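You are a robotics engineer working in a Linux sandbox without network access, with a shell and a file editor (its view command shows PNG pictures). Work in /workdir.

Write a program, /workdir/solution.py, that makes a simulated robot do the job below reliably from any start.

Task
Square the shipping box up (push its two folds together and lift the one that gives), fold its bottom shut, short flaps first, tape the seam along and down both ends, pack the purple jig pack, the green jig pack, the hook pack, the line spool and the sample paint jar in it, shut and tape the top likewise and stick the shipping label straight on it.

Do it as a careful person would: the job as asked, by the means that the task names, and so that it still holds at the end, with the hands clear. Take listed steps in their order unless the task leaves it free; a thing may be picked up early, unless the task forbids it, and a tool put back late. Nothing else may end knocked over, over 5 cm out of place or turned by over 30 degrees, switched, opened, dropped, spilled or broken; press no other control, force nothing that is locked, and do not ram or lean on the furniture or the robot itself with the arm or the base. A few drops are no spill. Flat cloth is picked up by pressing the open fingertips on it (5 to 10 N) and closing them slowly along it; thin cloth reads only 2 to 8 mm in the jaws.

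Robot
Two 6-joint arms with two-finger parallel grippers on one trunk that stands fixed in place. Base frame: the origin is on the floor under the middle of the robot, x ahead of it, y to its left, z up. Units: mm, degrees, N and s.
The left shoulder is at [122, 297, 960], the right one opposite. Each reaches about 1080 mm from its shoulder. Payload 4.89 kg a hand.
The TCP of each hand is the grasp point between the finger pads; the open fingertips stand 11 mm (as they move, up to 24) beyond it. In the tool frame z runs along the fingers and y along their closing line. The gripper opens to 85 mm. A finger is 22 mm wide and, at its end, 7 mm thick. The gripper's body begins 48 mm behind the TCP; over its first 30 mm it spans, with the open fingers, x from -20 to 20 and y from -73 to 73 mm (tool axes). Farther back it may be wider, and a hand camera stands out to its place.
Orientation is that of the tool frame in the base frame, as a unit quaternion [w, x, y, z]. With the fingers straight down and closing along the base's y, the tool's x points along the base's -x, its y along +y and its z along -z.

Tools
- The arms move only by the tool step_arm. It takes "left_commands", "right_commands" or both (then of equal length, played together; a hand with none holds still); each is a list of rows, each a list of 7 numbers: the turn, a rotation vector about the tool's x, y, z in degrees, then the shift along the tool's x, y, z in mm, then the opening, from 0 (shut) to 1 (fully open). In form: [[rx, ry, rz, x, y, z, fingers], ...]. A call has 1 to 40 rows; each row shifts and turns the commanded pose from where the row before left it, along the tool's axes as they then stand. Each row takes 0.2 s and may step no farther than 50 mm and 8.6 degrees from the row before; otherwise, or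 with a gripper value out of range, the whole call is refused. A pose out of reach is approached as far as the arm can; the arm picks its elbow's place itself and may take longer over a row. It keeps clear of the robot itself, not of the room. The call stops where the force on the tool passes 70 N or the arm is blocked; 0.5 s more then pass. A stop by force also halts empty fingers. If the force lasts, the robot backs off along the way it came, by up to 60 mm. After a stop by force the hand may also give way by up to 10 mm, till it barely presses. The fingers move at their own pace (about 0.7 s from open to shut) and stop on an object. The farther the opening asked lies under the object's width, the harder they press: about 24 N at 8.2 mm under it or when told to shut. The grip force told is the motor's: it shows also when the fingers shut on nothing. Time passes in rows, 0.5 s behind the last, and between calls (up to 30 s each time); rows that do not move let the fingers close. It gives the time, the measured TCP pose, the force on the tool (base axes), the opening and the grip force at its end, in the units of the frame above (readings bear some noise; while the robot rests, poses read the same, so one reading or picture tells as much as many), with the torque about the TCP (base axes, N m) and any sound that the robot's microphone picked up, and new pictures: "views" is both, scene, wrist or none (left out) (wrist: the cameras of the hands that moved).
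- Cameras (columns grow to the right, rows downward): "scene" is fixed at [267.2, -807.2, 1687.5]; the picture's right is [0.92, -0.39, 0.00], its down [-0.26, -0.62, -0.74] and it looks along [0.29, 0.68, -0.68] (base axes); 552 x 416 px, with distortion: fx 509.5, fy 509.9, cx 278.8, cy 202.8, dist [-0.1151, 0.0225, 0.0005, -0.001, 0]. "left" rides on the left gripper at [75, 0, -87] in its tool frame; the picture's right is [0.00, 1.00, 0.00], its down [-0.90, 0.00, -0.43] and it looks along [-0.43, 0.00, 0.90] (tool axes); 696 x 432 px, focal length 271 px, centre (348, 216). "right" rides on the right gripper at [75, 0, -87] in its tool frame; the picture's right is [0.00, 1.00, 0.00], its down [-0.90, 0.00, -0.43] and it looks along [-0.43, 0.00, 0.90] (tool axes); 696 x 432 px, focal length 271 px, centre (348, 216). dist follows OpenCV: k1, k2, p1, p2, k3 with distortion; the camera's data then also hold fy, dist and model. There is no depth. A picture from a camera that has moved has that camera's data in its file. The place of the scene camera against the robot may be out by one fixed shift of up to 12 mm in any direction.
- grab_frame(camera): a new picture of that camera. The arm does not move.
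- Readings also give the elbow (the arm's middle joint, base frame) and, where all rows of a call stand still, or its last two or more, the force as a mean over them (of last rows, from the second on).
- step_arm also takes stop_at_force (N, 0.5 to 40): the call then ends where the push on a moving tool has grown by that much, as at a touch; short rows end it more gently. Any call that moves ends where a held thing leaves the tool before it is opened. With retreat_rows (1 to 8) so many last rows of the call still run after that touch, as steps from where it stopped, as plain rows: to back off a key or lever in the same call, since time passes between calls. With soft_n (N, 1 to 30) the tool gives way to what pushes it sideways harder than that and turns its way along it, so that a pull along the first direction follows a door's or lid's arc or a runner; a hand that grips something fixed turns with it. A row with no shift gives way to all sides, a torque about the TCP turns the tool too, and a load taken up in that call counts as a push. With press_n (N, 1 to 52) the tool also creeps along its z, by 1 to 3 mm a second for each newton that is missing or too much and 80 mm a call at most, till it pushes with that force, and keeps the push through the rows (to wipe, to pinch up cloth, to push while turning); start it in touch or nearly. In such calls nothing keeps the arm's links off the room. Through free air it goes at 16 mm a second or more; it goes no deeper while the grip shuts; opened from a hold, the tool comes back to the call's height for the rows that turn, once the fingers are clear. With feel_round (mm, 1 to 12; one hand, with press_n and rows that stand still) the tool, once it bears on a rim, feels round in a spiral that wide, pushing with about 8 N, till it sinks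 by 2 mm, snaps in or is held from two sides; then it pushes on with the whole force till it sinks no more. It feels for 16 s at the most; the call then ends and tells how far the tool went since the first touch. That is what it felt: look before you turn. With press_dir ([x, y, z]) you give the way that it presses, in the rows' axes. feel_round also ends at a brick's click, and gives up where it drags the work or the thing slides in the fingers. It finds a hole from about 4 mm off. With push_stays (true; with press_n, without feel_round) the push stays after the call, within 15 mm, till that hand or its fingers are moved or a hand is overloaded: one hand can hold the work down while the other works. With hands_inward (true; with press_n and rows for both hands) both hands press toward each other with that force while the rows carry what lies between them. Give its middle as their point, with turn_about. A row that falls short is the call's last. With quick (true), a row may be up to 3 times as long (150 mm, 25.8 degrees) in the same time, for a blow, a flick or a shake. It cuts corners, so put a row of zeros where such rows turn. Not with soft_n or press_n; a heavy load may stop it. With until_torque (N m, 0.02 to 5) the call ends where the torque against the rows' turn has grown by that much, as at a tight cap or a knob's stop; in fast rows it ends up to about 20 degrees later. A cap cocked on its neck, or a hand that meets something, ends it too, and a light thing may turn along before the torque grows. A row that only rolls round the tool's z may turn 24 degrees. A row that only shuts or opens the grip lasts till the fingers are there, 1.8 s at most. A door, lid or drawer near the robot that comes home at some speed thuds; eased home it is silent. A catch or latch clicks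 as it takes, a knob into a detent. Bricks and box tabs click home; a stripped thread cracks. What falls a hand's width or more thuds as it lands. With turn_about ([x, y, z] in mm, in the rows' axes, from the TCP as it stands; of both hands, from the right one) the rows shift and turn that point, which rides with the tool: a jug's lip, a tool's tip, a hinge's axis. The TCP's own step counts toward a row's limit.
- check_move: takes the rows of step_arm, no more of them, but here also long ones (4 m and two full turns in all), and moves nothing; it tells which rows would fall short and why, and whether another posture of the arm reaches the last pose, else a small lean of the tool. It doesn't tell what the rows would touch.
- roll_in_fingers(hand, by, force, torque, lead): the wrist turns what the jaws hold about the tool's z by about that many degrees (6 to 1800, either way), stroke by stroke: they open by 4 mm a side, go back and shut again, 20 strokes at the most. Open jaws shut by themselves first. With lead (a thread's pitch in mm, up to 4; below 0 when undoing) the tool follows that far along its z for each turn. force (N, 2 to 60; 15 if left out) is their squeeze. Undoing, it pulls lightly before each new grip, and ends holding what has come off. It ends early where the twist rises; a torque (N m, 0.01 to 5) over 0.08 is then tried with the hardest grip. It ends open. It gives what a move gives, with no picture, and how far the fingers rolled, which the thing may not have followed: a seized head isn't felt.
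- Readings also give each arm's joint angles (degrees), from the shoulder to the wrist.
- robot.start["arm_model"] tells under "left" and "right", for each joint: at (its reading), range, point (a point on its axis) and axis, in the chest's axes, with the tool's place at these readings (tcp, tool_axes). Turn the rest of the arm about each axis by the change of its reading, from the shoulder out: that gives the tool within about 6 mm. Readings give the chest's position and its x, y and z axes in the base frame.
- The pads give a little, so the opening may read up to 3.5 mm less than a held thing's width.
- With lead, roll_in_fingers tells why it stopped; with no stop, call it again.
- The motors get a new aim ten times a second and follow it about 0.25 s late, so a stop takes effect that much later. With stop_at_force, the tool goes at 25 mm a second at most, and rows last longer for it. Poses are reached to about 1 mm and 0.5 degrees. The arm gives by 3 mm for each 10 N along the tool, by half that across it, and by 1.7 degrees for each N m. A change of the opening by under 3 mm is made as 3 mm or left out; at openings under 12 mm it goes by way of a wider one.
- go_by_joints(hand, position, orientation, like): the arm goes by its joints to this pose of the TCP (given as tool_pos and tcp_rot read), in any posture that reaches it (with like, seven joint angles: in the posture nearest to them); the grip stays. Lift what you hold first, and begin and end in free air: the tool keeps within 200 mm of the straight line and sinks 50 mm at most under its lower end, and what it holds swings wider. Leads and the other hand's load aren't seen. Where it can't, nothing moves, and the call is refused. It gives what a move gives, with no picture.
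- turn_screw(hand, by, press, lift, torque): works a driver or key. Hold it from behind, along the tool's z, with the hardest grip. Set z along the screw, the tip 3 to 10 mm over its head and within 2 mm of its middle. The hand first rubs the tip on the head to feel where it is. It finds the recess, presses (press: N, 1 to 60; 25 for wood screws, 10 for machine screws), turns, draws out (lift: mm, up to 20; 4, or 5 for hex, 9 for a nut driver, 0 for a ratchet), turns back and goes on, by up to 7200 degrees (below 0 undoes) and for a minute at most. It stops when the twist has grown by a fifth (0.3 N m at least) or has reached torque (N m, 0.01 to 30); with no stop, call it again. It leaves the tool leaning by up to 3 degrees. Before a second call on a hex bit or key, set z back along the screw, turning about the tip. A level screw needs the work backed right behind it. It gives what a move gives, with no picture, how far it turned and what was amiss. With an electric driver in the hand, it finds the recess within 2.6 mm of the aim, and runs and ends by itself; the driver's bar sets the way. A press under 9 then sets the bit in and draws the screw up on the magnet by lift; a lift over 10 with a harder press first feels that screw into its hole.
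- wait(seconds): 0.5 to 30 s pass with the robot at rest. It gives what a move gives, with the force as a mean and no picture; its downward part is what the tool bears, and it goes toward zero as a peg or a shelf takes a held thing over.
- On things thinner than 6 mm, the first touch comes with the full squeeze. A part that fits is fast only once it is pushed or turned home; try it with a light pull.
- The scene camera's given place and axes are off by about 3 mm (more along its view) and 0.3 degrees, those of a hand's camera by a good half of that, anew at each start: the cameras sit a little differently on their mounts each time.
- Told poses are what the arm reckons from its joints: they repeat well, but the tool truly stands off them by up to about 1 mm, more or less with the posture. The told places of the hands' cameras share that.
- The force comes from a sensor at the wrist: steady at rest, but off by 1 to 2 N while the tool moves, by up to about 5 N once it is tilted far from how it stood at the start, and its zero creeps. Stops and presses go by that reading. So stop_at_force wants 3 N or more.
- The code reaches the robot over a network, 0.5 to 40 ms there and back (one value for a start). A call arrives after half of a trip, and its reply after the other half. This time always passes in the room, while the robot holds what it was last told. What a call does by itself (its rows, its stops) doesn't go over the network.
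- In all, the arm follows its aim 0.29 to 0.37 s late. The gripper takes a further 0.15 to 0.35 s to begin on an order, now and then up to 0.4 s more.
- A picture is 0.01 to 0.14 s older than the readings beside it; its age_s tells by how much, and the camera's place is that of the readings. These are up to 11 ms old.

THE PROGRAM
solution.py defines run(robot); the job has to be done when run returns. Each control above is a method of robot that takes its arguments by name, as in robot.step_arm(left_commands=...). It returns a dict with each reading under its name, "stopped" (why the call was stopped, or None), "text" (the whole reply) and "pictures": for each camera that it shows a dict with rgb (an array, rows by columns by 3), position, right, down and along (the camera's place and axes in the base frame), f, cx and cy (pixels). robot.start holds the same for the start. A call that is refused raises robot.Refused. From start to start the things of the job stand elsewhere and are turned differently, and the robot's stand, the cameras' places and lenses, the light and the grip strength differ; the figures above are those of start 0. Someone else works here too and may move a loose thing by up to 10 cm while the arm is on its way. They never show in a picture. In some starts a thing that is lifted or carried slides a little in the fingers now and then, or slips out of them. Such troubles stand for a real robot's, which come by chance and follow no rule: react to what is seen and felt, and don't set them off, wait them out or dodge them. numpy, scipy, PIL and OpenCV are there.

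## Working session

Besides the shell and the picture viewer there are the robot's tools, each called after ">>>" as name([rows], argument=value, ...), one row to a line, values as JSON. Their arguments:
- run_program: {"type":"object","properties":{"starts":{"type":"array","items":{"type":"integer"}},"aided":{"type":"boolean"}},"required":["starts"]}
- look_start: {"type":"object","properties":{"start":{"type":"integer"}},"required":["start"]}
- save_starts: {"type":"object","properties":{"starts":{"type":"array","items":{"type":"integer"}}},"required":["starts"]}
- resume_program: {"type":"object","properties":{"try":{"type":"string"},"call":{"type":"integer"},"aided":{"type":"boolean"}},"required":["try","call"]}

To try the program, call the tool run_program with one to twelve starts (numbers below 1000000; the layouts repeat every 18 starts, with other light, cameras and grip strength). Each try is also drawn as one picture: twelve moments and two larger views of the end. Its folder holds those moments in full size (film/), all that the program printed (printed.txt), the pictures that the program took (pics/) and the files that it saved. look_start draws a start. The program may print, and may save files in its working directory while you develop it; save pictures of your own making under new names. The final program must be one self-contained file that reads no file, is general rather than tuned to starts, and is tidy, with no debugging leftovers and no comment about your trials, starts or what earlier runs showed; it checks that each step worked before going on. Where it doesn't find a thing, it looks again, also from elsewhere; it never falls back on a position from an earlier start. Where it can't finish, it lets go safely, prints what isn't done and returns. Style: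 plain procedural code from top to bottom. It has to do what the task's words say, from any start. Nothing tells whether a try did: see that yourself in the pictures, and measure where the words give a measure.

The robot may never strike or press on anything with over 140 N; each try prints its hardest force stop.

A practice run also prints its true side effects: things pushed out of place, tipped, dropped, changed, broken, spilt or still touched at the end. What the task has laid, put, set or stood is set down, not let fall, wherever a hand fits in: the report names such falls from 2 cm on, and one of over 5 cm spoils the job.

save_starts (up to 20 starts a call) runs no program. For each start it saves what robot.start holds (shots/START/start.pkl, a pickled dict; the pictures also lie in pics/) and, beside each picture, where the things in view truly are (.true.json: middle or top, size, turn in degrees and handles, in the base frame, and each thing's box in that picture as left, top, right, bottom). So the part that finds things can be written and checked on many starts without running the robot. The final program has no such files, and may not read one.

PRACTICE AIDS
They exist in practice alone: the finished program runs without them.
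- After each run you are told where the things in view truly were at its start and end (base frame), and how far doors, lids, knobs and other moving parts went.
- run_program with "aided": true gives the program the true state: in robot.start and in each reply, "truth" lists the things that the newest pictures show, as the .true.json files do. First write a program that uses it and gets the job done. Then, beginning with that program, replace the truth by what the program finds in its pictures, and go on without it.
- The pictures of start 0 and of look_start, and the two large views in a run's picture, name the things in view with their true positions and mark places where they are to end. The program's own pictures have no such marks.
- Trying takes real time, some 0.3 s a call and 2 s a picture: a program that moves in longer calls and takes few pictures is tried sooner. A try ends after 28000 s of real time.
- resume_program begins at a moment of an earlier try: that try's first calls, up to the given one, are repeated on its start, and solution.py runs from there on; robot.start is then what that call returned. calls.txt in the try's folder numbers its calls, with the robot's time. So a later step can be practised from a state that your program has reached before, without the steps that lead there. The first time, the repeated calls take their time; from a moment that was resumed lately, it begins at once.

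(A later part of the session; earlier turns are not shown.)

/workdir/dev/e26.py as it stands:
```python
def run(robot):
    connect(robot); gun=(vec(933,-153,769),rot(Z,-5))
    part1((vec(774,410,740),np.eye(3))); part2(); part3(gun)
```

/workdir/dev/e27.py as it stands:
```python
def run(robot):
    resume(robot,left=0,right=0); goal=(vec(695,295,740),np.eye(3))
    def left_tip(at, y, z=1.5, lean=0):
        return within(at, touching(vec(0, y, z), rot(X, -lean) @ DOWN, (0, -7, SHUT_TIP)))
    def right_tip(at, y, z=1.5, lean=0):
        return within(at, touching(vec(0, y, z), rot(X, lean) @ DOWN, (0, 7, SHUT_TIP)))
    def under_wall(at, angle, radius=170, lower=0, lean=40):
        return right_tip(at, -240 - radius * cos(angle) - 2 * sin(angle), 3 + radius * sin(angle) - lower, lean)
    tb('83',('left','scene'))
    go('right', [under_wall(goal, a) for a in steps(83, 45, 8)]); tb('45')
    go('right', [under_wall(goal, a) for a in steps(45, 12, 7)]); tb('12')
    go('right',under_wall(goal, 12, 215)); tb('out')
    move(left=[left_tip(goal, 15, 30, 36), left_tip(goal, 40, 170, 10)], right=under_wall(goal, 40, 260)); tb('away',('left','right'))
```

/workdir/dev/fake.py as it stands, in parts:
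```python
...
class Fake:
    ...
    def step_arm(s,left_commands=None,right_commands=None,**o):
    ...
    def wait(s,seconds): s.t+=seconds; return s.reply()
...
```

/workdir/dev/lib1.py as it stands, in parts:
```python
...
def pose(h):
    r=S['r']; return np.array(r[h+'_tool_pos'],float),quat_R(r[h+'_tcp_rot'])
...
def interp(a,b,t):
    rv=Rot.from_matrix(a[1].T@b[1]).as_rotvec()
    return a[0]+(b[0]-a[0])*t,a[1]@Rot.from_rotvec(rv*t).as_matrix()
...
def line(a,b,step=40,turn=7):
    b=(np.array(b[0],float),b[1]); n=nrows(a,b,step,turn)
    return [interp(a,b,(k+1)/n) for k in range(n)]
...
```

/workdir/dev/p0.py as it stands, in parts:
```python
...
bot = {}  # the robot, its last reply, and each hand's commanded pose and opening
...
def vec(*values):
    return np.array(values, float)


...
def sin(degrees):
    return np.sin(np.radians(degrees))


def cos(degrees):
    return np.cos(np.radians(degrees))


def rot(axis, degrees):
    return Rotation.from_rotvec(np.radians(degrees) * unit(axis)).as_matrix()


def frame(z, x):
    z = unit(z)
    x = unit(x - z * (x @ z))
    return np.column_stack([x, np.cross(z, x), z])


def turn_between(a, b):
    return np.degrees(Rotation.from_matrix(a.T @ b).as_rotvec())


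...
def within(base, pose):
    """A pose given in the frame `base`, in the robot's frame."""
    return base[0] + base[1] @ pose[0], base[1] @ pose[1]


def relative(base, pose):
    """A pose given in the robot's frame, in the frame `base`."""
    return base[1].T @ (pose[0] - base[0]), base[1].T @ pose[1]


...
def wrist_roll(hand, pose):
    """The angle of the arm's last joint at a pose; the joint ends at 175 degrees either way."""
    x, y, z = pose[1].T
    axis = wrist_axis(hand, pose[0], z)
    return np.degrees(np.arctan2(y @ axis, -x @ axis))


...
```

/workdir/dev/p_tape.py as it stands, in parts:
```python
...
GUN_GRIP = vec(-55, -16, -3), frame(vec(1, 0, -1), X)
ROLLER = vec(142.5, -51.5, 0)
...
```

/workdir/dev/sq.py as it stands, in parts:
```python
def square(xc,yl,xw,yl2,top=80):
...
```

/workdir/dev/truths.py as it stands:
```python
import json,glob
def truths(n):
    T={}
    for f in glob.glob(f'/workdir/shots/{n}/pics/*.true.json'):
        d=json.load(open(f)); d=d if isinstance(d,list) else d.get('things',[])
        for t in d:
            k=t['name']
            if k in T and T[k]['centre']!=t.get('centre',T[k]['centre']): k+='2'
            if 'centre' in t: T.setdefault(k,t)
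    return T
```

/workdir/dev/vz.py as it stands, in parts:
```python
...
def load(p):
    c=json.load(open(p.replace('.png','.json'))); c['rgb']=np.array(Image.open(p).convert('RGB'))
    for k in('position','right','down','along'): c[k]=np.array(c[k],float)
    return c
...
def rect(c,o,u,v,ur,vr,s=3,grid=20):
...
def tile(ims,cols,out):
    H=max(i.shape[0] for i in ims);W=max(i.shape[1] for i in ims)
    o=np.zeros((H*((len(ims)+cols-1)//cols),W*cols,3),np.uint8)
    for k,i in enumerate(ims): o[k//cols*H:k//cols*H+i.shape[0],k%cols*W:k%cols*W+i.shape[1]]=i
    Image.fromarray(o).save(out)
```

```bash
cd /workdir && cat > /tmp/hs.py <<'EOF'
exec(open('/workdir/dev/vz.py').read()); exec(open('/workdir/dev/truths.py').read())
import os, matplotlib
EOF
python -c "import matplotlib" ; python - <<'EOF'
exec(open('/workdir/dev/vz.py').read()); exec(open('/workdir/dev/truths.py').read())
import os
S=sorted(int(d) for d in os.listdir('/workdir/shots'))
# hue-saturation histogram of all wrist pictures
H=np.zeros((256,360))
for n in S:
    for c in('left','right'):
        im=load(f'/workdir/shots/{n}/pics/000_{c}.png')['rgb']
        hsv=cv2.cvtColor(cv2.GaussianBlur(im.astype(np.float32)/255,(0,0),0.8),cv2.COLOR_RGB2HSV)
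        m=hsv[...,2]>0.27
        np.add.at(H,((hsv[...,1][m]*255).astype(int).clip(0,255),((hsv[...,0][m]+30)%360).astype(int)%360),1)
L=np.log1p(H); L=(L/L.max()*255).astype(np.uint8)
im=cv2.applyColorMap(cv2.resize(L[::-1],(1440,512),interpolation=cv2.INTER_NEAREST),cv2.COLORMAP_TURBO)
for h in range(-30,330,15): cv2.putText(im,str(h),((h+30)*4,10),0,0.35,(255,255,255),1); cv2.line(im,((h+30)*4,12),((h+30)*4,18),(255,255,255))
for s in range(1,10): cv2.putText(im,str(s/10),(0,int(512-s*51.2)),0,0.35,(255,255,255),1)
cv2.imwrite('/tmp/m.png',im); print(len(S))
EOF
```

```text
36Traceback (most recent call last):
  File "<string>", line 1, in <module>
    import matplotlib
ModuleNotFoundError: No module named 'matplotlib'
```

View /tmp/m.png

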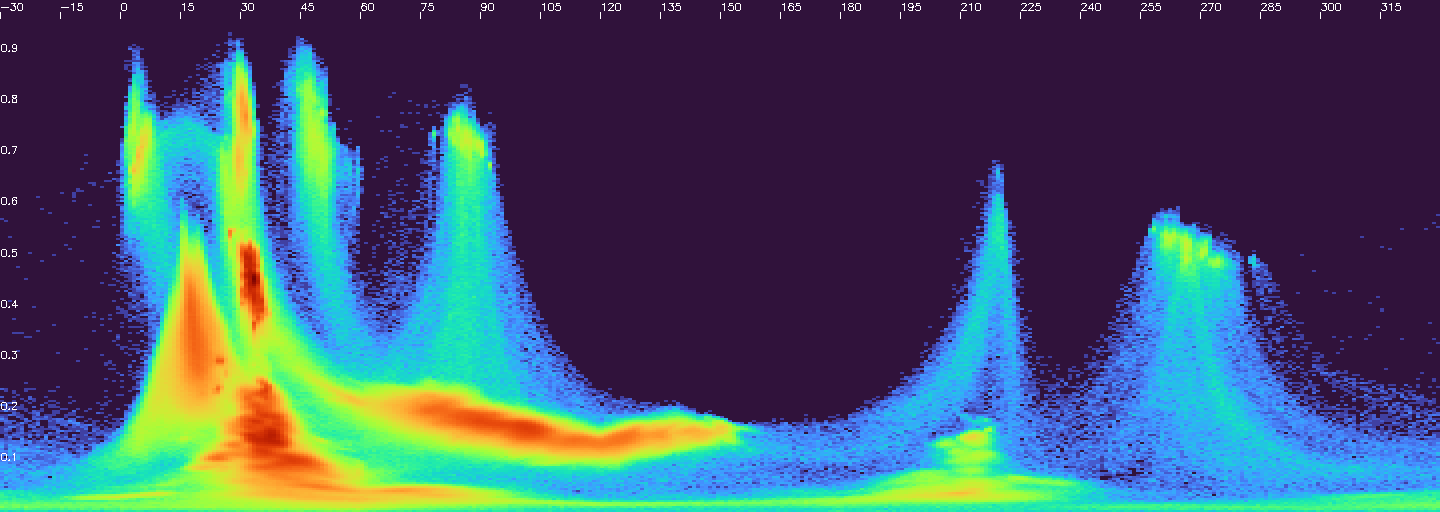

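```bash
cd /workdir && python - <<'EOF'
exec(open('/workdir/dev/truths.py').read())
import pickle
for n in (1,100,109,10,118):
    try: T=truths(n)
    except: continue
    print(n,{k[:9]:(t['centre'][:2],t['yaw']) for k,t in T.items() if 'wall' not in k and 'flap' not in k})
s=pickle.load(open('shots/1/start.pkl','rb')); print(list(s.keys())); print({k:(v if k!='rgb' else v.shape) for k,v in s['pictures']['left'].items()}); print({k:(v if k!='rgb' else v.shape) for k,v in s['pictures']['scene'].items()})
print(open('shots/1/pics/000_left.true.json').read()[:1200])
EOF
```

```text
1 {'jig pack': ([730.0, 520.0], -19.0), 'jig pack2': ([847.0, 668.0], -112.0), 'hook pack': ([715.0, -82.0], -61.0), 'line spoo': ([676.0, -223.0], 5.0), 'sample pa': ([751.0, 643.0], 153.0), 'shipping ': ([907.0, 498.0], -87.0)}
100 {'shipping ': ([843.0, 487.0], -84.0), 'jig pack': ([703.0, 550.0], 163.0), 'jig pack2': ([729.0, 415.0], -174.0), 'hook pack': ([792.0, -103.0], 177.0), 'line spoo': ([708.0, -309.0], 118.0), 'sample pa': ([802.0, 652.0], -165.0), 'label fee': ([861.0, 489.0], -84.0)}
109 {'jig pack': ([730.0, 520.0], -19.0), 'jig pack2': ([847.0, 668.0], -112.0), 'hook pack': ([715.0, -82.0], -61.0), 'line spoo': ([676.0, -223.0], 5.0), 'sample pa': ([751.0, 643.0], 153.0), 'shipping ': ([907.0, 498.0], -87.0)}
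10 {'shipping ': ([843.0, 487.0], -84.0), 'jig pack': ([702.0, 551.0], 163.0), 'jig pack2': ([729.0, 415.0], -174.0), 'hook pack': ([792.0, -102.0], 177.0), 'line spoo': ([708.0, -309.0], 118.0), 'sample pa': ([802.0, 652.0], -165.0)}
118 {}
['stopped', 'text', 'time_s', 'left_tool_pos', 'left_tcp_rot', 'left_contact_force', 'left_torque', 'left_opening', 'left_grip_force', 'left_joint angles', 'left_elbow', 'right_tool_pos', 'right_tcp_rot', 'right_contact_force', 'right_torque', 'right_opening', 'right_grip_force', 'right_joint angles', 'right_elbow', 'chest position', 'chest axes', 'pictures', 'arm_model']
{'position': array([ 439.9,  614.8, 1096.7]), 'right': array([-1.5e-03,  1.0e+00, -9.0e-04]), 'down': array([0.9029, 0.0017, 0.43  ]), 'along': array([ 4.300e-01, -2.000e-04, -9.029e-01]), 'f': 271.1, 'cx': 348.0, 'cy': 216.0, 'age_s': 0.025, 'rgb': (432, 696, 3)}
{'position': array([ 527.3, -621.9, 1886.2]), 'right': array([ 0.9522, -0.3055,  0.    ]), 'down': array([-0.2372, -0.7393, -0.6302]), 'along': array([ 0.1925,  0.6001, -0.7764]), 'f': 439.9, 'cx': 278.8, 'cy': 202.8, 'fy': 440.3, 'dist': array([-0.1151,  0.0225,  0.0005, -0.001 ,  0.    ]), 'model': 'radial', 'age_s': 0.033, 'rgb': (416, 552, 3)}
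{"time_s": 0.0, "things": [{"name": "jig pack", "centre": [730.0, 520.0, 754.0], "size": [95.0, 50.0, 28.0], "yaw": -19.0, "tilt": 0, "foot_top_z": [740.0, 768.0], "box": [266, 255, 313, 318]}, {"name": "shipping box inside", "top": [784.0, 290.0, 833.0], "size": [228.0, 168.0], "yaw": -90.0}, {"name": "jig pack", "centre": [847.0, 668.0, 754.0], "size": [95.0, 50.0, 28.0], "yaw": -112.0, "tilt": 0, "foot_top_z": [740.0, 768.0], "box": [349, 322, 410, 360]}, {"name": "hook pack", "centre": [715.0, -82.0, 752.0], "size": [70.0, 42.0, 24.0], "yaw": -61.0, "tilt": 0, "foot_top_z": [740.0, 764.0]}, {"name": "line spool", "centre": [676.0, -223.0, 752.0], "size": [54.0, 54.0, 24.0], "yaw": 5.0, "tilt": 0, "foot_top_z": [740.0, 764.0]}, {"name": "sample paint jar", "centre": [751.0, 643.0, 767.0], "size": [48.0, 48.0, 55.0], "yaw": 153.0, "tilt": 0, "foot_top_z": [740.0, 795.0], "box": [351, 281, 383, 327]}, {"name": "shipping label", "centre": [907.0, 498.0, 815.0], "size": [92.0, 130.0, 0.0], "yaw": -87.0, "tilt": 0, "foot_top_z": [815.0, 816.0], "box": [244, 367, 306, 413]}, {"name": "shipping box back bottom flap", "centre": [733.0, 110.0, 752.0], "handles": [[695.0, 71.0, 752.0]], "
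```

```bash
cd /workdir && cat > dev/p_see.py <<'EOF'

# ---------------------------------------------------------------- seeing
# A shape is a list of convex parts, each its corners (in the thing's frame) and the colours it shows.

COLOURS = {  # least and most hue, least saturation
    'red': (-20, 13, 0.5), 'card': (25, 41, 0.3), 'tape': (22, 38, 0.62), 'yellow': (41, 66, 0.45),
    'green': (70, 105, 0.36), 'blue': (206, 236, 0.35), 'purple': (245, 300, 0.28),
}


def block(length, width, height, at=(0, 0, 0)):
    return vec(*at) + [(x * length / 2, y * width / 2, z * height) for x in (-1, 1) for y in (-1, 1) for z in (0, 1)]


def drum(diameter, height, at=(0, 0, 0)):
    return vec(*at) + [(diameter / 2 * cos(a), diameter / 2 * sin(a), z) for a in range(0, 360, 20) for z in (0, height)]


def look(hand):
    """A new picture of a hand's camera, with a mask for each colour."""
    view = dict(bot['robot'].grab_frame(camera=hand)['pictures'][hand])
    smooth = cv2.GaussianBlur(np.float32(view['rgb']) / 255, (0, 0), 0.7)
    hue, saturation, value = cv2.split(cv2.cvtColor(smooth, cv2.COLOR_RGB2HSV))
    for name, (low, high, least) in COLOURS.items():
        view[name] = ((hue - low) % 360 < high - low) & (saturation > least) & (value > 0.13)
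    view['white'] = (saturation < 0.45) & (value > 0.62) & ~view['card']
    view['axes'] = np.column_stack([view['right'], view['down'], view['along']])
    return view


def project(view, points):
    seen = (points - view['position']) @ view['axes']
    return np.float32(view['f'] * seen[..., :2] / np.maximum(seen[..., 2:], 10) + (view['cx'] - 0.5, view['cy'] - 0.5))


def blobs(view, colour, z):
    """Where the largest patches of a colour lie over the table, if they are at the height `z`."""
    mask = cv2.morphologyEx(np.uint8(view[colour]), cv2.MORPH_CLOSE, np.ones((7, 7)))
    _, _, stats, middles = cv2.connectedComponentsWithStats(mask)
    points = []
    for area, (u, v) in sorted(zip(stats[1:, cv2.CC_STAT_AREA], middles[1:].tolist()), reverse=True):
        ray = view['axes'] @ vec(u - view['cx'], v - view['cy'], view['f'])
        point = view['position'] + ray * (z - view['position'][2]) / min(ray[2], -1)
        if area > 40 and 520 < point[0] < 1200 and abs(point[1]) < 950:
            points.append(point)
    return points[:4]


def outline(view, corners):
    """Spots along the silhouette of a convex body, and the way out of it in the picture at each."""
    hull = cv2.convexHull(project(view, corners), returnPoints=False).ravel()
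    loop = corners[[*hull, hull[0]]]
    way = np.r_[0, np.cumsum(np.linalg.norm(np.diff(loop, axis=0), axis=1))]
    at = (np.arange(64) + 0.5) * way[-1] / 64
    spots = np.column_stack([np.interp(at, way, column) for column in loop.T])
    sides = np.diff(project(view, loop), axis=0)[np.searchsorted(way, at) - 1]
    return spots, sides[:, ::-1] * np.float32([1, -1]) / (np.linalg.norm(sides, axis=1, keepdims=True) + 1e-6)


def match(view, shape, guess, span, swing, step=6):
    """Shift and turn a shape on the level till its outline lies on its colours' edges. Gives a score up to 1 and the pose."""
    point, axes = guess
    size = max(np.linalg.norm(corners[:, :2], axis=1).max() for corners, _ in shape)
    masks = [np.float32(np.any([view[colour] for colour in colours], axis=0)) for _, colours in shape]
    while True:
        blur = max(0.9, 0.5 * step * view['f'] / np.linalg.norm(point - view['position']))
        soft = [cv2.GaussianBlur(mask, (0, 0), blur) for mask in masks]
        grid = step * np.arange(-(span // step), span // step + 1)
        shifts = np.array([(x, y, 0) for x in grid for y in grid])
        turn = np.degrees(step / size)
        trials = []
        for yaw in turn * np.arange(-(swing // turn), swing // turn + 1):
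            scores = 0
            for (corners, _), mask in zip(shape, soft):
                spots, outward = outline(view, point + corners @ (rot(Z, yaw) @ axes).T)
                pixels = project(view, spots + shifts[:, None])
                inner, outer = (cv2.remap(mask, np.float32(pixels + side * 1.7 * blur * outward), None, cv2.INTER_LINEAR,
                                          borderMode=cv2.BORDER_REPLICATE) for side in (-1, 1))
                scores += (inner - outer).mean(axis=1) / len(shape)
            trials.append((scores.max(), yaw, scores.argmax()))
        score, yaw, best = max(trials)
        point, axes = point + shifts[best], rot(Z, yaw) @ axes
        if step < 1:
            return score, (point, axes)
        span, swing, step = 1.7 * step, min(swing, 1.7 * turn), step / 3
EOF
cat > dev/vt.py <<'EOF'
import sys,os,time,pickle
for f in('p0','p_see','truths'): exec(open(f'/workdir/dev/{f}.py').read())
exec(open('/workdir/dev/vz.py').read())
class Cam:
    def grab_frame(s,camera): return {'pictures':{camera:s.pic}}
def view_of(path):
    c=Cam(); c.pic=load(path); bot['robot']=c; return look('left')
def yaw_of(p): return np.degrees(np.arctan2(p[1][1,0],p[1][0,0]))
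def draw(im,view,shape,pose,col=(255,0,255),s=1):
    for corners,_ in shape:
        h=cv2.convexHull(project(view,pose[0]+corners@pose[1].T)); cv2.polylines(im,[np.int32(((h+0.5)*s-0.5)*16)],True,col,1,cv2.LINE_AA,4)
EOF
cat > /tmp/t1.py <<'EOF'
exec(open('/workdir/dev/vt.py').read())
S=sorted(int(d) for d in os.listdir('/workdir/shots'))
IT={'purple':('jig',block(95,50,28)),'green':('jig',block(95,50,28)),'yellow':('hook',block(70,42,24)),'blue':('line',drum(54,24)),'red':('sample',drum(48,55))}
res={k:[] for k in IT}; t0=time.time()
for n in S:
    T=truths(n)
    for col,(nm,sh) in IT.items():
        v=view_of(f"/workdir/shots/{n}/pics/000_{'right' if col in('yellow','blue') else 'left'}.png")
        c=[match(v,[(sh,(col,'white'))],(vec(*p[:2],740),np.eye(3)),36,90 if len(sh)==8 else 0) for p in blobs(v,col,760)]
        if not c: res[col].append((n,0,999,0)); continue
        s,p=max(c,key=lambda a:a[0])
        ts=[t for k,t in T.items() if k.startswith(nm)]
        if not ts: continue
        t=min(ts,key=lambda t:np.linalg.norm(p[0][:2]-t['centre'][:2]))
        res[col].append((n,s,np.linalg.norm(p[0][:2]-t['centre'][:2]),((yaw_of(p)-t['yaw']+90)%180-90) if len(sh)==8 else 0))
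print(time.time()-t0)
for k,r in res.items():
    r=np.array(r); g=r[r[:,2]<6]; print(k,len(g),'/',len(r),'score',np.percentile(g[:,1],[0,20,50]).round(2),'err',np.percentile(g[:,2],[50,90]).round(1),'yaw',np.abs(g[:,3]).max().round(1),'bad',[(int(a[0]),round(a[1],2),int(a[2])) for a in r if a[2]>=6])
EOF
python /tmp/t1.py
```

```text
10.327850580215454
purple 33 / 36 score [0.43 0.65 0.75] err [2.1 4.2] yaw 1.2 bad [(102, np.float64(0.8), 8), (103, np.float64(0.0), 999), (113, np.float64(0.23), 28)]
green 34 / 36 score [0.29 0.65 0.79] err [2.3 3.9] yaw 1.3 bad [(102, np.float64(0.26), 9), (114, np.float64(0.0), 999)]
yellow 34 / 36 score [0.5  0.77 0.8 ] err [2.  4.3] yaw 2.5 bad [(5, np.float64(0.83), 6), (103, np.float64(0.17), 43)]
blue 29 / 36 score [0.36 0.48 0.6 ] err [2.6 4.5] yaw 0.0 bad [(3, np.float64(0.0), 999), (5, np.float64(0.65), 6), (11, np.float64(0.0), 999), (12, np.float64(0.23), 19), (13, np.float64(0.0), 999), (17, np.float64(0.17), 19), (115, np.float64(0.44), 11)]
red 18 / 36 score [0.27 0.36 0.42] err [2.7 3.7] yaw 0.0 bad [(0, np.float64(0.16), 37), (4, np.float64(0.23), 861), (6, np.float64(0.34), 40), (7, np.float64(0.11), 48), (9, np.float64(0.2), 856), (10, np.float64(0.27), 984), (14, np.float64(0.26), 39), (15, np.float64(0.29), 903), (17, np.float64(0.25), 922), (102, np.float64(0.34), 75), (103, np.float64(0.36), 36), (104, np.float64(0.37), 29), (105, np.float64(0.25), 880), (106, np.float64(0.31), 948), (109, np.float64(0.33), 52), (113, np.float64(0.2), 957), (115, np.float64(0.25), 21), (117, np.float64(0.2), 852)]
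```

```bash
cd /workdir && cat > /tmp/t2.py <<'EOF'
exec(open('/workdir/dev/vt.py').read())
GUN=[(block(108,22,30,(-99,-16,14)),('red',)),(drum(74,2,(39,9,53)),('red',)),(drum(108,48,(39,9,5)),('red','tape'))]
FLAT=[(block(272,424,12,(0,-210,0)),('card',))]
LAY={}
for n in range(18):
    T=truths(n); T2=truths(100+(n-10)%18)
    for k,t in T2.items():
        if 'jig' not in k: T.setdefault(k,t)
    best=(0,)
    for m in(n,100+(n-10)%18):
        v=view_of(f"/workdir/shots/{m}/pics/000_right.png")
        for p in blobs(v,'red',770):
            if p[1]<0: best=max(best,match(v,GUN,(vec(p[0]+40,p[1],740),np.eye(3)),90,25),key=lambda a:a[0])
    v=view_of(f"/workdir/shots/{n}/pics/000_left.png")
    f=match(v,FLAT,(vec(800,400,740),np.eye(3)),90,10,9)
    pu=blobs(v,'purple',760); J=[t for k,t in T.items() if 'jig' in k]; J.sort(key=lambda t:np.linalg.norm(pu[0][:2]-t['centre'][:2]) if pu else 0)
    g=lambda t:(*t['centre'][:2],t['yaw'])
    L=dict(flat=(*f[1][0][:2],yaw_of(f[1])),gun=(*best[1][0][:2],yaw_of(best[1])),purple=g(J[0]),green=g(J[1]),hook=g(T['hook pack']),spool=g(T['line spool']),jar=g(T['sample paint jar']),label=g(T['shipping label']))
    LAY[n]=L; print(n,f'{f[0]:.2f} {best[0]:.2f}',' '.join(k[:2]+':'+','.join(f'{x:.0f}' for x in a) for k,a in L.items()), T.get('shipping box',{}).get('centre'))
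pickle.dump(LAY,open('/workdir/dev/layouts.pkl','wb'))
EOF
python /tmp/t2.py
```

```text
0 0.43 0.52 fl:772,403,0 gu:933,-152,-4 pu:697,589,168 gr:698,499,-4 ho:681,-78,-58 sp:656,-291,163 ja:837,708,7 la:909,542,-121 [774.0, 290.0, 742.0]
1 0.34 0.49 fl:824,406,1 gu:965,-164,-12 pu:730,520,-19 gr:847,668,-112 ho:715,-82,-61 sp:676,-223,5 ja:751,643,153 la:907,498,-87 None
2 0.64 0.51 fl:771,352,0 gu:955,-186,-8 pu:678,467,28 gr:813,642,81 ho:719,-104,116 sp:735,-250,-3 ja:702,561,-33 la:830,459,-102 [774.0, 240.0, 742.0]
3 0.55 0.52 fl:822,405,1 gu:973,-122,7 pu:753,537,134 gr:722,674,66 ho:727,-44,156 sp:822,-275,91 ja:852,694,85 la:890,503,-71 [824.0, 290.0, 742.0]
4 0.62 0.50 fl:824,357,1 gu:963,-178,4 pu:725,532,137 gr:724,402,179 ho:753,-90,-1 sp:705,-285,-70 ja:864,625,83 la:840,456,-86 [824.0, 240.0, 742.0]
5 0.44 0.27 fl:824,360,1 gu:978,-232,-18 pu:734,663,172 gr:759,508,137 ho:727,-113,-96 sp:725,-281,149 ja:842,650,112 la:933,467,-112 [824.0, 240.0, 742.0]
6 0.55 0.49 fl:774,409,1 gu:987,-156,16 pu:761,519,166 gr:736,642,42 ho:687,-49,62 sp:697,-269,-88 ja:641,705,82 la:922,509,-93 None
7 0.62 0.24 fl:823,356,1 gu:945,-267,29 pu:775,557,19 gr:775,453,-9 ho:734,-102,-10 sp:711,-179,-164 ja:853,691,-116 la:915,456,-91 [824.0, 240.0, 742.0]
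8 0.45 0.55 fl:775,405,1 gu:965,-142,0 pu:693,551,-12 gr:692,723,58 ho:731,-158,-164 sp:715,-263,29 ja:823,647,0 la:907,512,-107 [774.0, 290.0, 742.0]
9 0.62 0.52 fl:772,458,1 gu:938,-125,-10 pu:726,594,167 gr:787,502,-14 ho:711,-78,62 sp:716,-212,111 ja:804,697,66 la:912,580,-84 [774.0, 340.0, 742.0]
10 0.45 0.41 fl:824,358,1 gu:935,-236,-11 pu:702,551,163 gr:729,415,-174 ho:792,-102,177 sp:708,-309,118 ja:802,652,-165 la:843,487,-84 [824.0, 240.0, 742.0]
11 0.51 0.58 fl:823,360,1 gu:948,-237,-4 pu:789,484,53 gr:766,649,62 ho:742,-149,101 sp:739,-242,79 ja:690,465,63 la:905,451,-102 [824.0, 240.0, 742.0]
12 0.41 0.60 fl:829,406,1 gu:976,-150,-8 pu:781,545,3 gr:714,460,1 ho:716,-120,-93 sp:756,-245,71 ja:787,657,-110 la:942,517,-76 [824.0, 290.0, 742.0]
13 0.41 0.29 fl:828,404,1 gu:1022,-107,-6 pu:816,696,-100 gr:722,465,-5 ho:795,-138,-8 sp:832,-261,-46 ja:705,679,-98 la:875,513,-97 [824.0, 290.0, 742.0]
14 0.39 0.49 fl:835,356,-2 gu:1031,-188,18 pu:835,537,85 gr:800,428,18 ho:734,-152,-145 sp:686,-281,-53 ja:698,687,52 la:954,488,-79 [834.0, 238.0, 742.0]
15 0.52 0.53 fl:776,354,1 gu:947,-163,6 pu:814,663,130 gr:762,518,-29 ho:683,-123,14 sp:722,-227,152 ja:676,637,-134 la:898,456,-100 [774.0, 240.0, 742.0]
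16 0.47 0.55 fl:825,354,1 gu:1003,-234,15 pu:724,552,-6 gr:740,448,151 ho:772,-95,149 sp:724,-204,-137 ja:848,606,-177 la:882,483,-71 [824.0, 240.0, 742.0]
17 0.42 0.41 fl:822,357,1 gu:1051,-168,5 pu:731,545,-104 gr:731,435,-3 ho:729,-116,-127 sp:817,-204,97 ja:809,686,-165 la:886,487,-79 [824.0, 240.0, 742.0]
```

```bash
cd /workdir && cat > /tmp/t3.py <<'EOF'
exec(open('/workdir/dev/vt.py').read()); exec(open('/workdir/dev/p_tape.py').read())
LAY=pickle.load(open('/workdir/dev/layouts.pkl','rb'))
print([ (n,round(L['gun'][2]),[int(wrist_roll('right',within((vec(*L['gun'][:2],769),rot(Z,L['gun'][2]+d)),GUN_GRIP))) for d in (0,-10)]) for n,L in LAY.items()])
box=(vec(750,125,924),rot(Z,-10))
def roller(x, z, pitch, y=0):
    axes = rot(X, 90) @ rot(Z, -pitch)
    return within(box, within((vec(x, y, z) - axes @ ROLLER, axes), GUN_GRIP))
for a in((120,60,60,-200),(148,-62,78),(0,0,62),(-130,-60,30)): p=roller(*a); print(a,p[0].round(),p[1][:,2].round(2),int(wrist_roll('right',p)))
FLAT=[(block(272,424,12,(0,-210,0)),('card',))]
ims=[]
for f in('002_left','003_right'):
    v=view_of(f'/workdir/runs/048_start0/pics/{f}.png')
    s,p=match(v,FLAT,(vec(800,400,740),np.eye(3)),90,10,9); print(s,p[0],yaw_of(p))
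    ims.append(rect(v,(774,290,752),X,Y,(-160,160),(90,140),s=3,grid=10)); ims.append(rect(v,(774,290,752),X,Y,(-160,160),(-330,-280),s=3,grid=10))
tile(ims,1,'/tmp/m.png')
EOF
python /tmp/t3.py; grep -n "flat" dev/e27.py dev/e26.py | head
```

```text
[(0, -4, [-169, -159]), (1, -12, [-162, -152]), (2, -8, [-167, -157]), (3, 7, [-177, -168]), (4, 4, [-178, -168]), (5, -18, [-160, -149]), (6, 16, [171, -179]), (7, 29, [151, 161]), (8, 0, [-172, -163]), (9, -10, [-161, -151]), (10, -11, [-167, -157]), (11, -4, [-174, -164]), (12, -8, [-165, -155]), (13, -6, [-165, -155]), (14, 18, [167, 176]), (15, 6, [-179, -169]), (16, 15, [167, 176]), (17, 5, [-179, -170])]
(120, 60, 60, -200) [ 767.  -78. 1173.] [ 0.47  0.63 -0.61] -73
(148, -62, 78) [ 890.  103. 1063.] [ 0.27  0.67 -0.69] -58
(0, 0, 62) [ 690.  139. 1115.] [ 0.45  0.64 -0.62] -55
(-130, -60, 30) [472. 177. 993.] [ 0.73  0.59 -0.35] -64
0.54455024 [772. 404. 740.] -0.08615127476068918
0.5117665 [770.66666667 418.         740.        ] 0.1723025495213784
```

View /tmp/m.png

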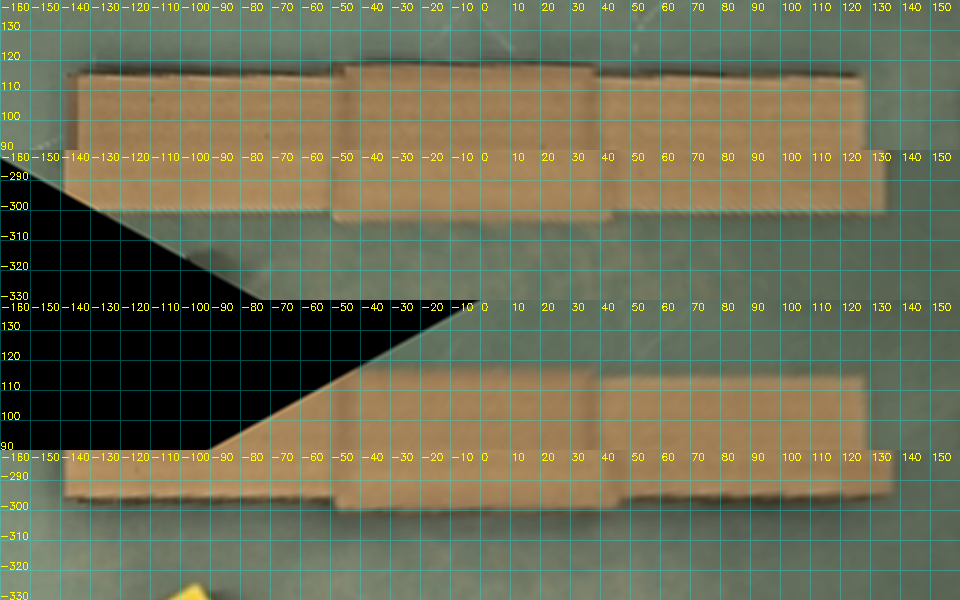

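```bash
cd /workdir && cat > /tmp/t4.py <<'EOF'
exec(open('/workdir/dev/vt.py').read())
import glob
FLAT=[(block(270,412,2,(0,-210,11)),('card',))]
GUN=[(block(108,22,30,(-99,-16,14)),('red',)),(drum(74,2,(39,9,53)),('red',)),(drum(108,48,(39,9,5)),('red','tape'))]
for f in('002_left','003_right'):
    v=view_of(f'/workdir/runs/048_start0/pics/{f}.png')
    s,p=match(v,FLAT,(vec(800,400,740),np.eye(3)),90,10,9); print(s,p[0],yaw_of(p))
ims=[]
def show(v,shape,p,c,r=110,s=2):
    im=cv2.resize(v['rgb'],None,fx=s,fy=s,interpolation=cv2.INTER_CUBIC); draw(im,v,shape,p,s=s,col=(0,255,255))
    u,w=np.int32(project(v,vec(*c))*s); im=np.pad(im,((400,400),(400,400),(0,0))); ims.append(im[w+400-r*s:w+400+r*s,u+400-r*s:u+400+r*s])
s,p=match(v,GUN,(vec(900,-150,740),np.eye(3)),90,25); print(s,p[0],yaw_of(p)); show(v,GUN,p,p[0],r=110,s=2)
for f in sorted(glob.glob('/workdir/runs/047_start0/pics/*right.png'))[1:2]+sorted(glob.glob('/workdir/runs/047_start0/pics/*right.png'))[11:12]:
    v=view_of(f); ims.append(cv2.resize(v['rgb'][:,100:600],(500,440))); print(f)
tile(ims,3,'/tmp/m.png')
EOF
python /tmp/t4.py; ls runs/047_start0/pics/*.png | xargs -n1 basename | tr '\n' ' '
```

```text
0.60046834 [771.33333333 408.33333333 740.        ] -0.08733643422767966
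0.5823535 [769.66666667 408.33333333 740.        ] 0.04366821711383992
0.60615754 [ 932.         -151.33333333  740.        ] -4.179551233640077
/workdir/runs/047_start0/pics/098_right.png
/workdir/runs/047_start0/pics/137_right.png
093_right.png 098_right.png 100_right.png 106_right.png 114_right.png 117_right.png 120_right.png 122_right.png 125_right.png 128_right.png 131_left.png 135_right.png 137_right.png 139_right.png 144_left.png 145_right.png 149_left.png 155_left.png 159_left.png 165_left.png 166_left.png 168_left.png 169_right.png 
```

View /tmp/m.png

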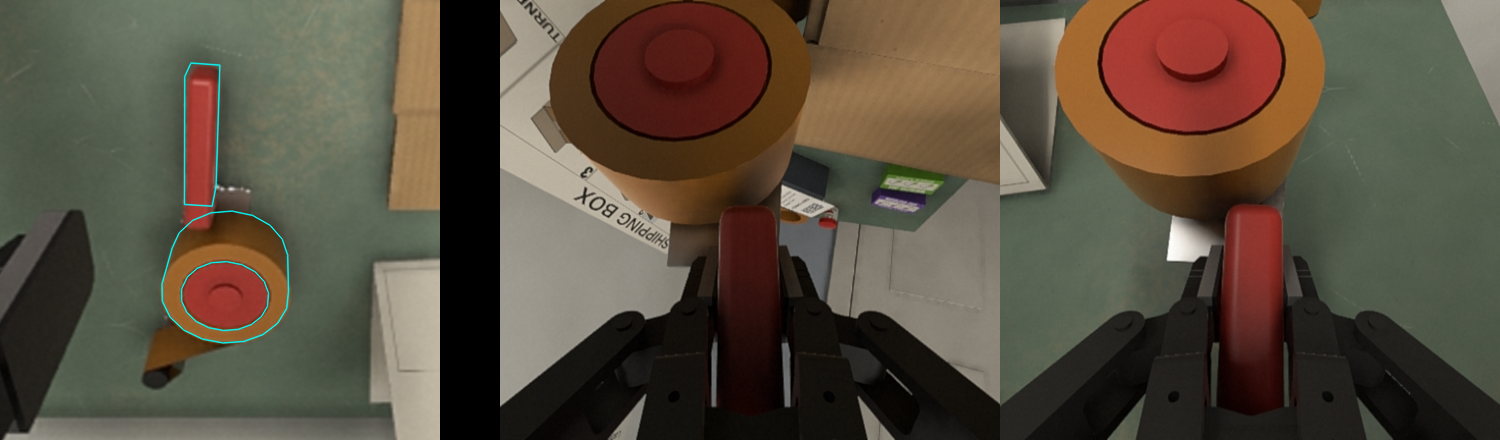

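```bash
cd /workdir && cat > /tmp/t5.py <<'EOF'
exec(open('/workdir/dev/vt.py').read()); exec(open('/workdir/dev/p_tape.py').read())
import glob
L=pickle.load(open('/workdir/dev/layouts.pkl','rb'))[0]
JAR=[(drum(48,55),('red','white')),(drum(48,14,(0,0,41)),('red',))]
for f,its in(('002_left',[('purple',[(block(95,50,28),('purple','white'))]),('green',[(block(95,50,28),('green','white'))]),('jar',JAR),('label',[(block(92,130,0,(0,0,75)),('white',))])]),('006_left',[('label',[(block(92,130,0,(0,0,75)),('white',))])]),('003_right',[('hook',[(block(70,42,24),('yellow','white'))]),('spool',[(drum(54,24),('blue','white'))])])):
    v=view_of(f'/workdir/runs/048_start0/pics/{f}.png')
    for k,sh in its:
        s,p=match(v,sh,(vec(*L[k][:2],740),rot(Z,L[k][2])),20,10); print(f,k,round(s,2),(p[0][:2]-L[k][:2]).round(1),round((yaw_of(p)-L[k][2]+90)%180-90,1))
print(open('/workdir/runs/048_start0/pics/002_left.json').read())
GUN=[(block(120,22,30,(-93,-16,-15)),('red',)),(drum(74,0,(39,9,26)),('red',)),(drum(108,50,(39,9,-24)),('red','tape'))]
for f in sorted(glob.glob('/workdir/runs/047_start0/pics/*right.png'))[:13]:
    v=view_of(f)
    # tool frame from camera
    Rt=v['axes']@np.array([[0,1,0],[-0.903,0,-0.43],[-0.43,0,0.903]]); T=(v['position']-Rt@vec(75,0,-87),Rt)
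    v['position'],v['axes']=relative(T,(v['position'],v['axes']))
    S=(0*X,frame(Y,X))
    v['position'],v['axes']=relative(S,(v['position'],v['axes']))
    g0=relative(S,relative(GUN_GRIP,(0*X,np.eye(3))))
    s,p=match(v,GUN,g0,12,10,3); d=relative(g0,p); print(f[-13:],round(s,2),d[0].round(1),turn_between(g0[1],p[1]).round(1),(within(d,(ROLLER,np.eye(3)))[0]-ROLLER).round(1))
EOF
python /tmp/t5.py
```

```text
002_left purple 0.77 [-1.3 -3.3] 0.7
002_left green 0.75 [-2.  -3.3] 0.0
002_left jar 0.61 [-1.3 -5.3] -6.4
002_left label 0.73 [-3.3 -4.7] 0.0
006_left label 0.83 [-2.7 -1.3] -0.5
003_right hook 0.73 [-1.3  0.7] 0.0
003_right spool 0.66 [ 0.  -1.3] 8.5
{"position": [644.5, 450.0, 1148.6], "right": [-0.0009, 1.0, 0.0009], "down": [0.9043, 0.0004, 0.427], "along": [0.427, 0.0012, -0.9043], "f": 271.1, "cx": 348.0, "cy": 216.0, "age_s": 0.052}
093_right.png 0.27 [-5.4  0.   1.2] [0.  0.5 0. ] [-5.4  0.  -0. ]
098_right.png 0.2 [-7.5  0.   4.7] [0. 2. 0.] [-7.6 -0.  -0.2]
100_right.png 0.18 [-8.7  0.   5.4] [0.  2.1 0. ] [-8.8 -0.   0.2]
106_right.png 0.19 [-9.   0.   5.7] [0.  2.2 0. ] [-9.1  0.   0.2]
114_right.png 0.18 [-8.   0.   4.2] [0.  1.4 0. ] [-8.1 -0.   0.9]
117_right.png 0.17 [-9.   0.   5.2] [0.  1.7 0. ] [-9.  -0.   0.9]
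120_right.png 0.17 [ 2.6  0.  -3.1] [ 0.  -5.2  0. ] [2.  0.  9.8]
122_right.png 0.17 [ 2.1  0.  -1.6] [ 0.  -3.9  0. ] [1.8 0.  8.1]
125_right.png 0.15 [ 5.7  0.  -4.2] [ 0.  -7.6  0. ] [ 4.4  0.  14.7]
128_right.png 0.15 [ 4.   0.  -2.6] [ 0. -5.  0.] [3.5 0.  9.9]
135_right.png 0.18 [ 1.4  0.  -0.9] [ 0.  -3.4  0. ] [ 1.2 -0.   7.6]
137_right.png 0.19 [ 5.7  0.  -3.8] [  0.  -10.1   0. ] [ 3.5  0.  21.2]
139_right.png 0.19 [ 4.7  0.  -4.2] [ 0. -8.  0.] [ 3.3 -0.  15.6]
```

```bash
cd /workdir && cat > dev/s1.py <<'EOF'
"""Square up a flat shipping box, tape its bottom, pack it, tape its top and label it."""
import cv2
import numpy as np
from scipy.spatial.transform import Rotation

X, Y, Z = np.eye(3)
HANDS = ('left', 'right')
TABLE = 740
HALF_LENGTH, HALF_WIDTH = 122, 92  # from the box's middle to the middle of its walls
SHUT_HEIGHT, HALF_SHUT_HEIGHT, TUBE_HEIGHT = 95, 184, 272  # with no, one and both sets of flaps standing
SHUT_TIP, HALF_OPEN_TIP, OPEN_TIP = 24, 21, 11  # how far the fingertips stand beyond the TCP

bot = {}  # the robot, its last reply, and what each hand was told and holds
known = {}  # where things were last seen


class Trouble(Exception):
    """A step did not work."""


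# ---------------------------------------------------------------- geometry
# A pose is a pair: position, and a matrix whose columns are the frame's axes.

def vec(*values):
    return np.array(values, float)


def unit(v):
    return v / np.linalg.norm(v)


def sin(degrees):
    return np.sin(np.radians(degrees))


def cos(degrees):
    return np.cos(np.radians(degrees))


def rot(axis, degrees):
    return Rotation.from_rotvec(np.radians(degrees) * unit(axis)).as_matrix()


def frame(z, x):
    z = unit(z)
    x = unit(x - z * (x @ z))
    return np.column_stack([x, np.cross(z, x), z])


def turn_between(a, b):
    return np.degrees(Rotation.from_matrix(a.T @ b).as_rotvec())


def close_to(a, b, millimetres, degrees):
    return np.linalg.norm(a[0] - b[0]) < millimetres and np.linalg.norm(turn_between(a[1], b[1])) < degrees


def blend(a, b, share):
    turn = Rotation.from_rotvec(share * np.radians(turn_between(a[1], b[1])))
    return a[0] + share * (b[0] - a[0]), a[1] @ turn.as_matrix()


def within(base, pose):
    """A pose given in the frame `base`, in the robot's frame."""
    return base[0] + base[1] @ pose[0], base[1] @ pose[1]


def relative(base, pose):
    """A pose given in the robot's frame, in the frame `base`."""
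    return base[1].T @ (pose[0] - base[0]), base[1].T @ pose[1]


def shifted(pose, by):
    return pose[0] + by, pose[1]


def turned(pose, degrees):
    return pose[0], rot(Z, degrees) @ pose[1]


def at_height(pose, z):
    return vec(*pose[0][:2], z), pose[1]


def on_table(x, y, yaw=0):
    return vec(x, y, TABLE), rot(Z, yaw)


def touching(point, axes, spot):
    """The tool pose that puts `spot` (tool frame) on `point`."""
    return point - axes @ vec(*spot), axes


def steps(first, last, count):
    return np.linspace(first, last, count + 1)[1:]


DOWN = frame(-Z, -X)
PARK = {'left': (vec(600, 500, 1080), DOWN), 'right': (vec(600, -220, 1080), DOWN)}
WORKPLACE = on_table(747, 127, -10)  # both arms reach all of the box here


# ---------------------------------------------------------------- moving the arms

def tool(hand):
    w, x, y, z = bot['reply'][hand + '_tcp_rot']
    return vec(*bot['reply'][hand + '_tool_pos']), Rotation.from_quat([x, y, z, w]).as_matrix()


def force(hand):
    return vec(*bot['reply'][hand + '_contact_force'])


def gap(hand):
    return bot['reply'][hand + '_opening']


def aim(hand):
    return bot['aim'][hand]


def connect(robot):
    bot.update(robot=robot, reply=robot.start, heard='', holding={})
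    bot['aim'] = {hand: tool(hand) for hand in HANDS}
    bot['opening'] = {hand: min(1.0, gap(hand) / 85) for hand in HANDS}


def heard(sound):
    """How often a sound was heard since the last such question."""
    count, bot['heard'] = bot['heard'].count(sound), ''
    return count


def rows_along(start, poses, opening):
    rows = []
    for pose in poses:
        rows.append([*turn_between(start[1], pose[1]).tolist(),
                     *(start[1].T @ (pose[0] - start[0])).tolist(), float(opening)])
        start = pose
    return rows


def subdivide(routes, step, turn):
    """Cut the hands' routes into rows, so that they reach their waypoints together."""
    legs = max(len(route) for route in routes.values())
    paths = {hand: [aim(hand)] for hand in routes}
    for leg in range(legs):
        ends = {hand: (paths[hand][-1], route[min(leg, len(route) - 1)]) for hand, route in routes.items()}
        count = max(max(np.linalg.norm(b[0] - a[0]) / step, np.linalg.norm(turn_between(a[1], b[1])) / turn)
                    for a, b in ends.values())
        for hand, (a, b) in ends.items():
            paths[hand] += [blend(a, b, share) for share in steps(0, 1, max(1, int(np.ceil(count))))]
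    return {hand: path[1:] for hand, path in paths.items()}


def check_loads(why):
    for hand, (what, width) in list(bot['holding'].items()):
        if gap(hand) < width - 6 or ('left the tool' in why and f'({hand} hand)' in why):
            del bot['holding'][hand]
            raise Trouble(f'the {what} slipped out of the {hand} hand')


def move(left=None, right=None, step=40, turn=7, **options):
    """Move one hand or both through a pose or a list of poses. True if a touch ended it."""
    routes = {hand: route if isinstance(route, list) else [route]
              for hand, route in zip(HANDS, (left, right)) if route is not None}
    paths = subdivide(routes, step, turn)
    while paths:
        wanted = dict(bot['aim'])
        commands = {hand + '_commands': rows_along(aim(hand), path[:40], bot['opening'][hand])
                    for hand, path in paths.items()}
        reply = bot['reply'] = bot['robot'].step_arm(**commands, **options)
        bot['heard'] += ''.join(line for line in reply['text'].split('\n') if line.startswith('heard'))
        DEBUG(reply)  #D
        why = reply['stopped'] or ''
        for hand, path in paths.items():
            bot['aim'][hand] = path[:40][-1]
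            miss = np.linalg.norm(tool(hand)[0] - aim(hand)[0])
            if miss > 6 + 0.7 * np.linalg.norm(force(hand)):
                why = why or f'the {hand} hand fell short by {miss:.0f} mm'
        if why:
            bot['aim'] = {hand: tool(hand) for hand in HANDS}
        check_loads(why)
        if not why:
            paths = {hand: path[40:] for hand, path in paths.items() if path[40:]}
        elif 'as much as was asked' in why:
            return True
        elif 'left the tool' in why:  # fingers that only leaned on something have come off it
            row = int(why.split('row ')[1].split()[0])
            rest = {hand: paths[hand][row - 1:] if hand in paths else [wanted[hand]] for hand in HANDS}
            paths = subdivide(rest, step, turn)
        else:
            raise Trouble(why)
    return False


def go(hand, route, **options):
    return move(**{hand: route}, **options)


def nudge(hand, by, **options):
    return go(hand, shifted(aim(hand), by), **options)


def wrist(hand, point, z):
    """For a tool at `point` along `z`: the axis of the last joint but one, and the arm's reserve of reach."""
    side = 1 if hand == 'right' else -1
    middle = point - 242 * z - vec(60, -420 * side, 960)
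    heading = np.degrees(np.arctan2(middle[1], middle[0]) - np.arcsin(side * 134 / np.hypot(*middle[:2])))
    axis = unit(np.cross(z, vec(-sin(heading), cos(heading), 0)))
    return axis, 828 - np.linalg.norm(middle - 100 * axis)


def wrist_roll(hand, pose):
    """The angle of the arm's last joint at a pose; the joint ends at 175 degrees either way."""
    x, y, z = pose[1].T
    axis, _ = wrist(hand, pose[0], z)
    return np.degrees(np.arctan2(y @ axis, -x @ axis))


def travel(step=40, **routes):
    """Move through free air, rolling each wrist the way round that its joint allows."""
    dense = {}
    for hand, route in routes.items():
        route = [aim(hand)] + (route if isinstance(route, list) else [route])
        dense[hand] = []
        for a, b in zip(route, route[1:]):
            rolls = wrist_roll(hand, a), wrist_roll(hand, b)
            count = max(np.linalg.norm(b[0] - a[0]) / step, abs(rolls[1] - rolls[0]) / 6,
                        np.linalg.norm(turn_between(a[1], b[1])) / 6)
            for share in steps(0, 1, max(1, int(np.ceil(count)))):
                point, z = a[0] + share * (b[0] - a[0]), unit((1 - share) * a[1][:, 2] + share * b[1][:, 2])
                axis, roll = wrist(hand, point, z)[0], rolls[0] + share * (rolls[1] - rolls[0])
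                dense[hand].append((point, frame(z, -cos(roll) * axis - sin(roll) * np.cross(z, axis))))
    move(**dense, step=45, turn=8.5)


def raised(hand, z):
    """The hand's pose, straight up at the height `z` if it is lower."""
    return at_height(aim(hand), max(z, aim(hand)[0][2]))


def park(*hands):
    travel(**{hand: [raised(hand, 980), PARK[hand]] for hand in hands})


def press(hand, way, newtons, free, stiffness):
    """Push along `way` till the force has grown from `free` by `newtons`. Gives how far the hand was moved."""
    total, shift = 0, 0
    for _ in range(8):
        missing = newtons + (force(hand) - free) @ way
        LOG(f'{newtons - missing:.1f}@{total:.1f}')  #D
        if -0.3 * newtons < missing < 0.15 * newtons:
            return total
        if missing * shift < 0:
            stiffness *= 1.7
        shift = np.clip(missing / stiffness, -6, 6)
        nudge(hand, shift * way, step=4)
        total += shift
    if newtons + (force(hand) - free) @ way > 0.4 * newtons:
        raise Trouble(f'the {hand} hand found nothing to press on')
    return total


def fingers(**openings):
    """Set the openings that the next move takes along."""
    for hand, opening in openings.items():
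        bot['opening'][hand] = min(1, opening)
        bot['holding'].pop(hand, None)


def grip(**openings):
    """Open or shut the fingers where the hands stand."""
    fingers(**openings)
    move(**{hand: aim(hand) for hand in openings})


def pinch(hand, what, least=2, most=8):
    """Shut the fingers, and check by their gap that they hold the thing."""
    grip(**{hand: 0})
    if not least <= gap(hand) <= most:
        raise Trouble(f'the {hand} hand missed the {what}')
    bot['holding'][hand] = what, gap(hand)


def back_off(*hands):
    """Let go, and draw the hands back along their fingers."""
    grip(**{hand: (gap(hand) + 15) / 85 for hand in hands})
    move(**{hand: shifted(aim(hand), -70 * aim(hand)[1][:, 2]) for hand in hands if aim(hand)[0][2] < 1050}
         or {hands[0]: aim(hands[0])}, step=20)


def persist(step, hands, tries=3):
    """Do a step; where it fails, draw these hands back and do it again."""
    for _ in range(tries - 1):
        try:
            return step()
        except Trouble as trouble:
            print(f'Trying again, as {trouble}.')
            back_off(*hands)
    return step()
EOF
python - <<'EOF'
s=open('/workdir/dev/p_see.py').read()
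s=s.replace('''    view = dict(bot['robot'].grab_frame(camera=hand)['pictures'][hand])
''','''    reply = bot['robot'].grab_frame(camera=hand)
    bot['truth'] = reply.get('truth', [])  #D
    view = dict(reply['pictures'][hand])
''')
s=s.replace('''        span, swing, step = 1.7 * step, min(swing, 1.7 * turn), step / 3
''','''        span, swing, step = 1.7 * step, min(swing, 1.7 * turn), step / 3


def find(hand, what, spot):
    """Look over the hand's side of the table, from one place after another, till `spot` gives something."""
    for point in VIEWPOINTS[hand]:
        fingers(**{hand: 1})
        travel(**{hand: [raised(hand, 980), (vec(*point), DOWN)]})
        found = spot(look(hand))
        if found:
            return found
    raise Trouble(f'the {what} is not to be seen')


def box_shape(height):
    return [(block(248, 188, height), ('card',))]


def find_box(height):
    """Look at the standing box with the left hand. Gives the frame in the middle of its top, and the picture."""
    for offset in ((-90, 20), (-60, 150), (-160, 70)):
        fingers(left=1)
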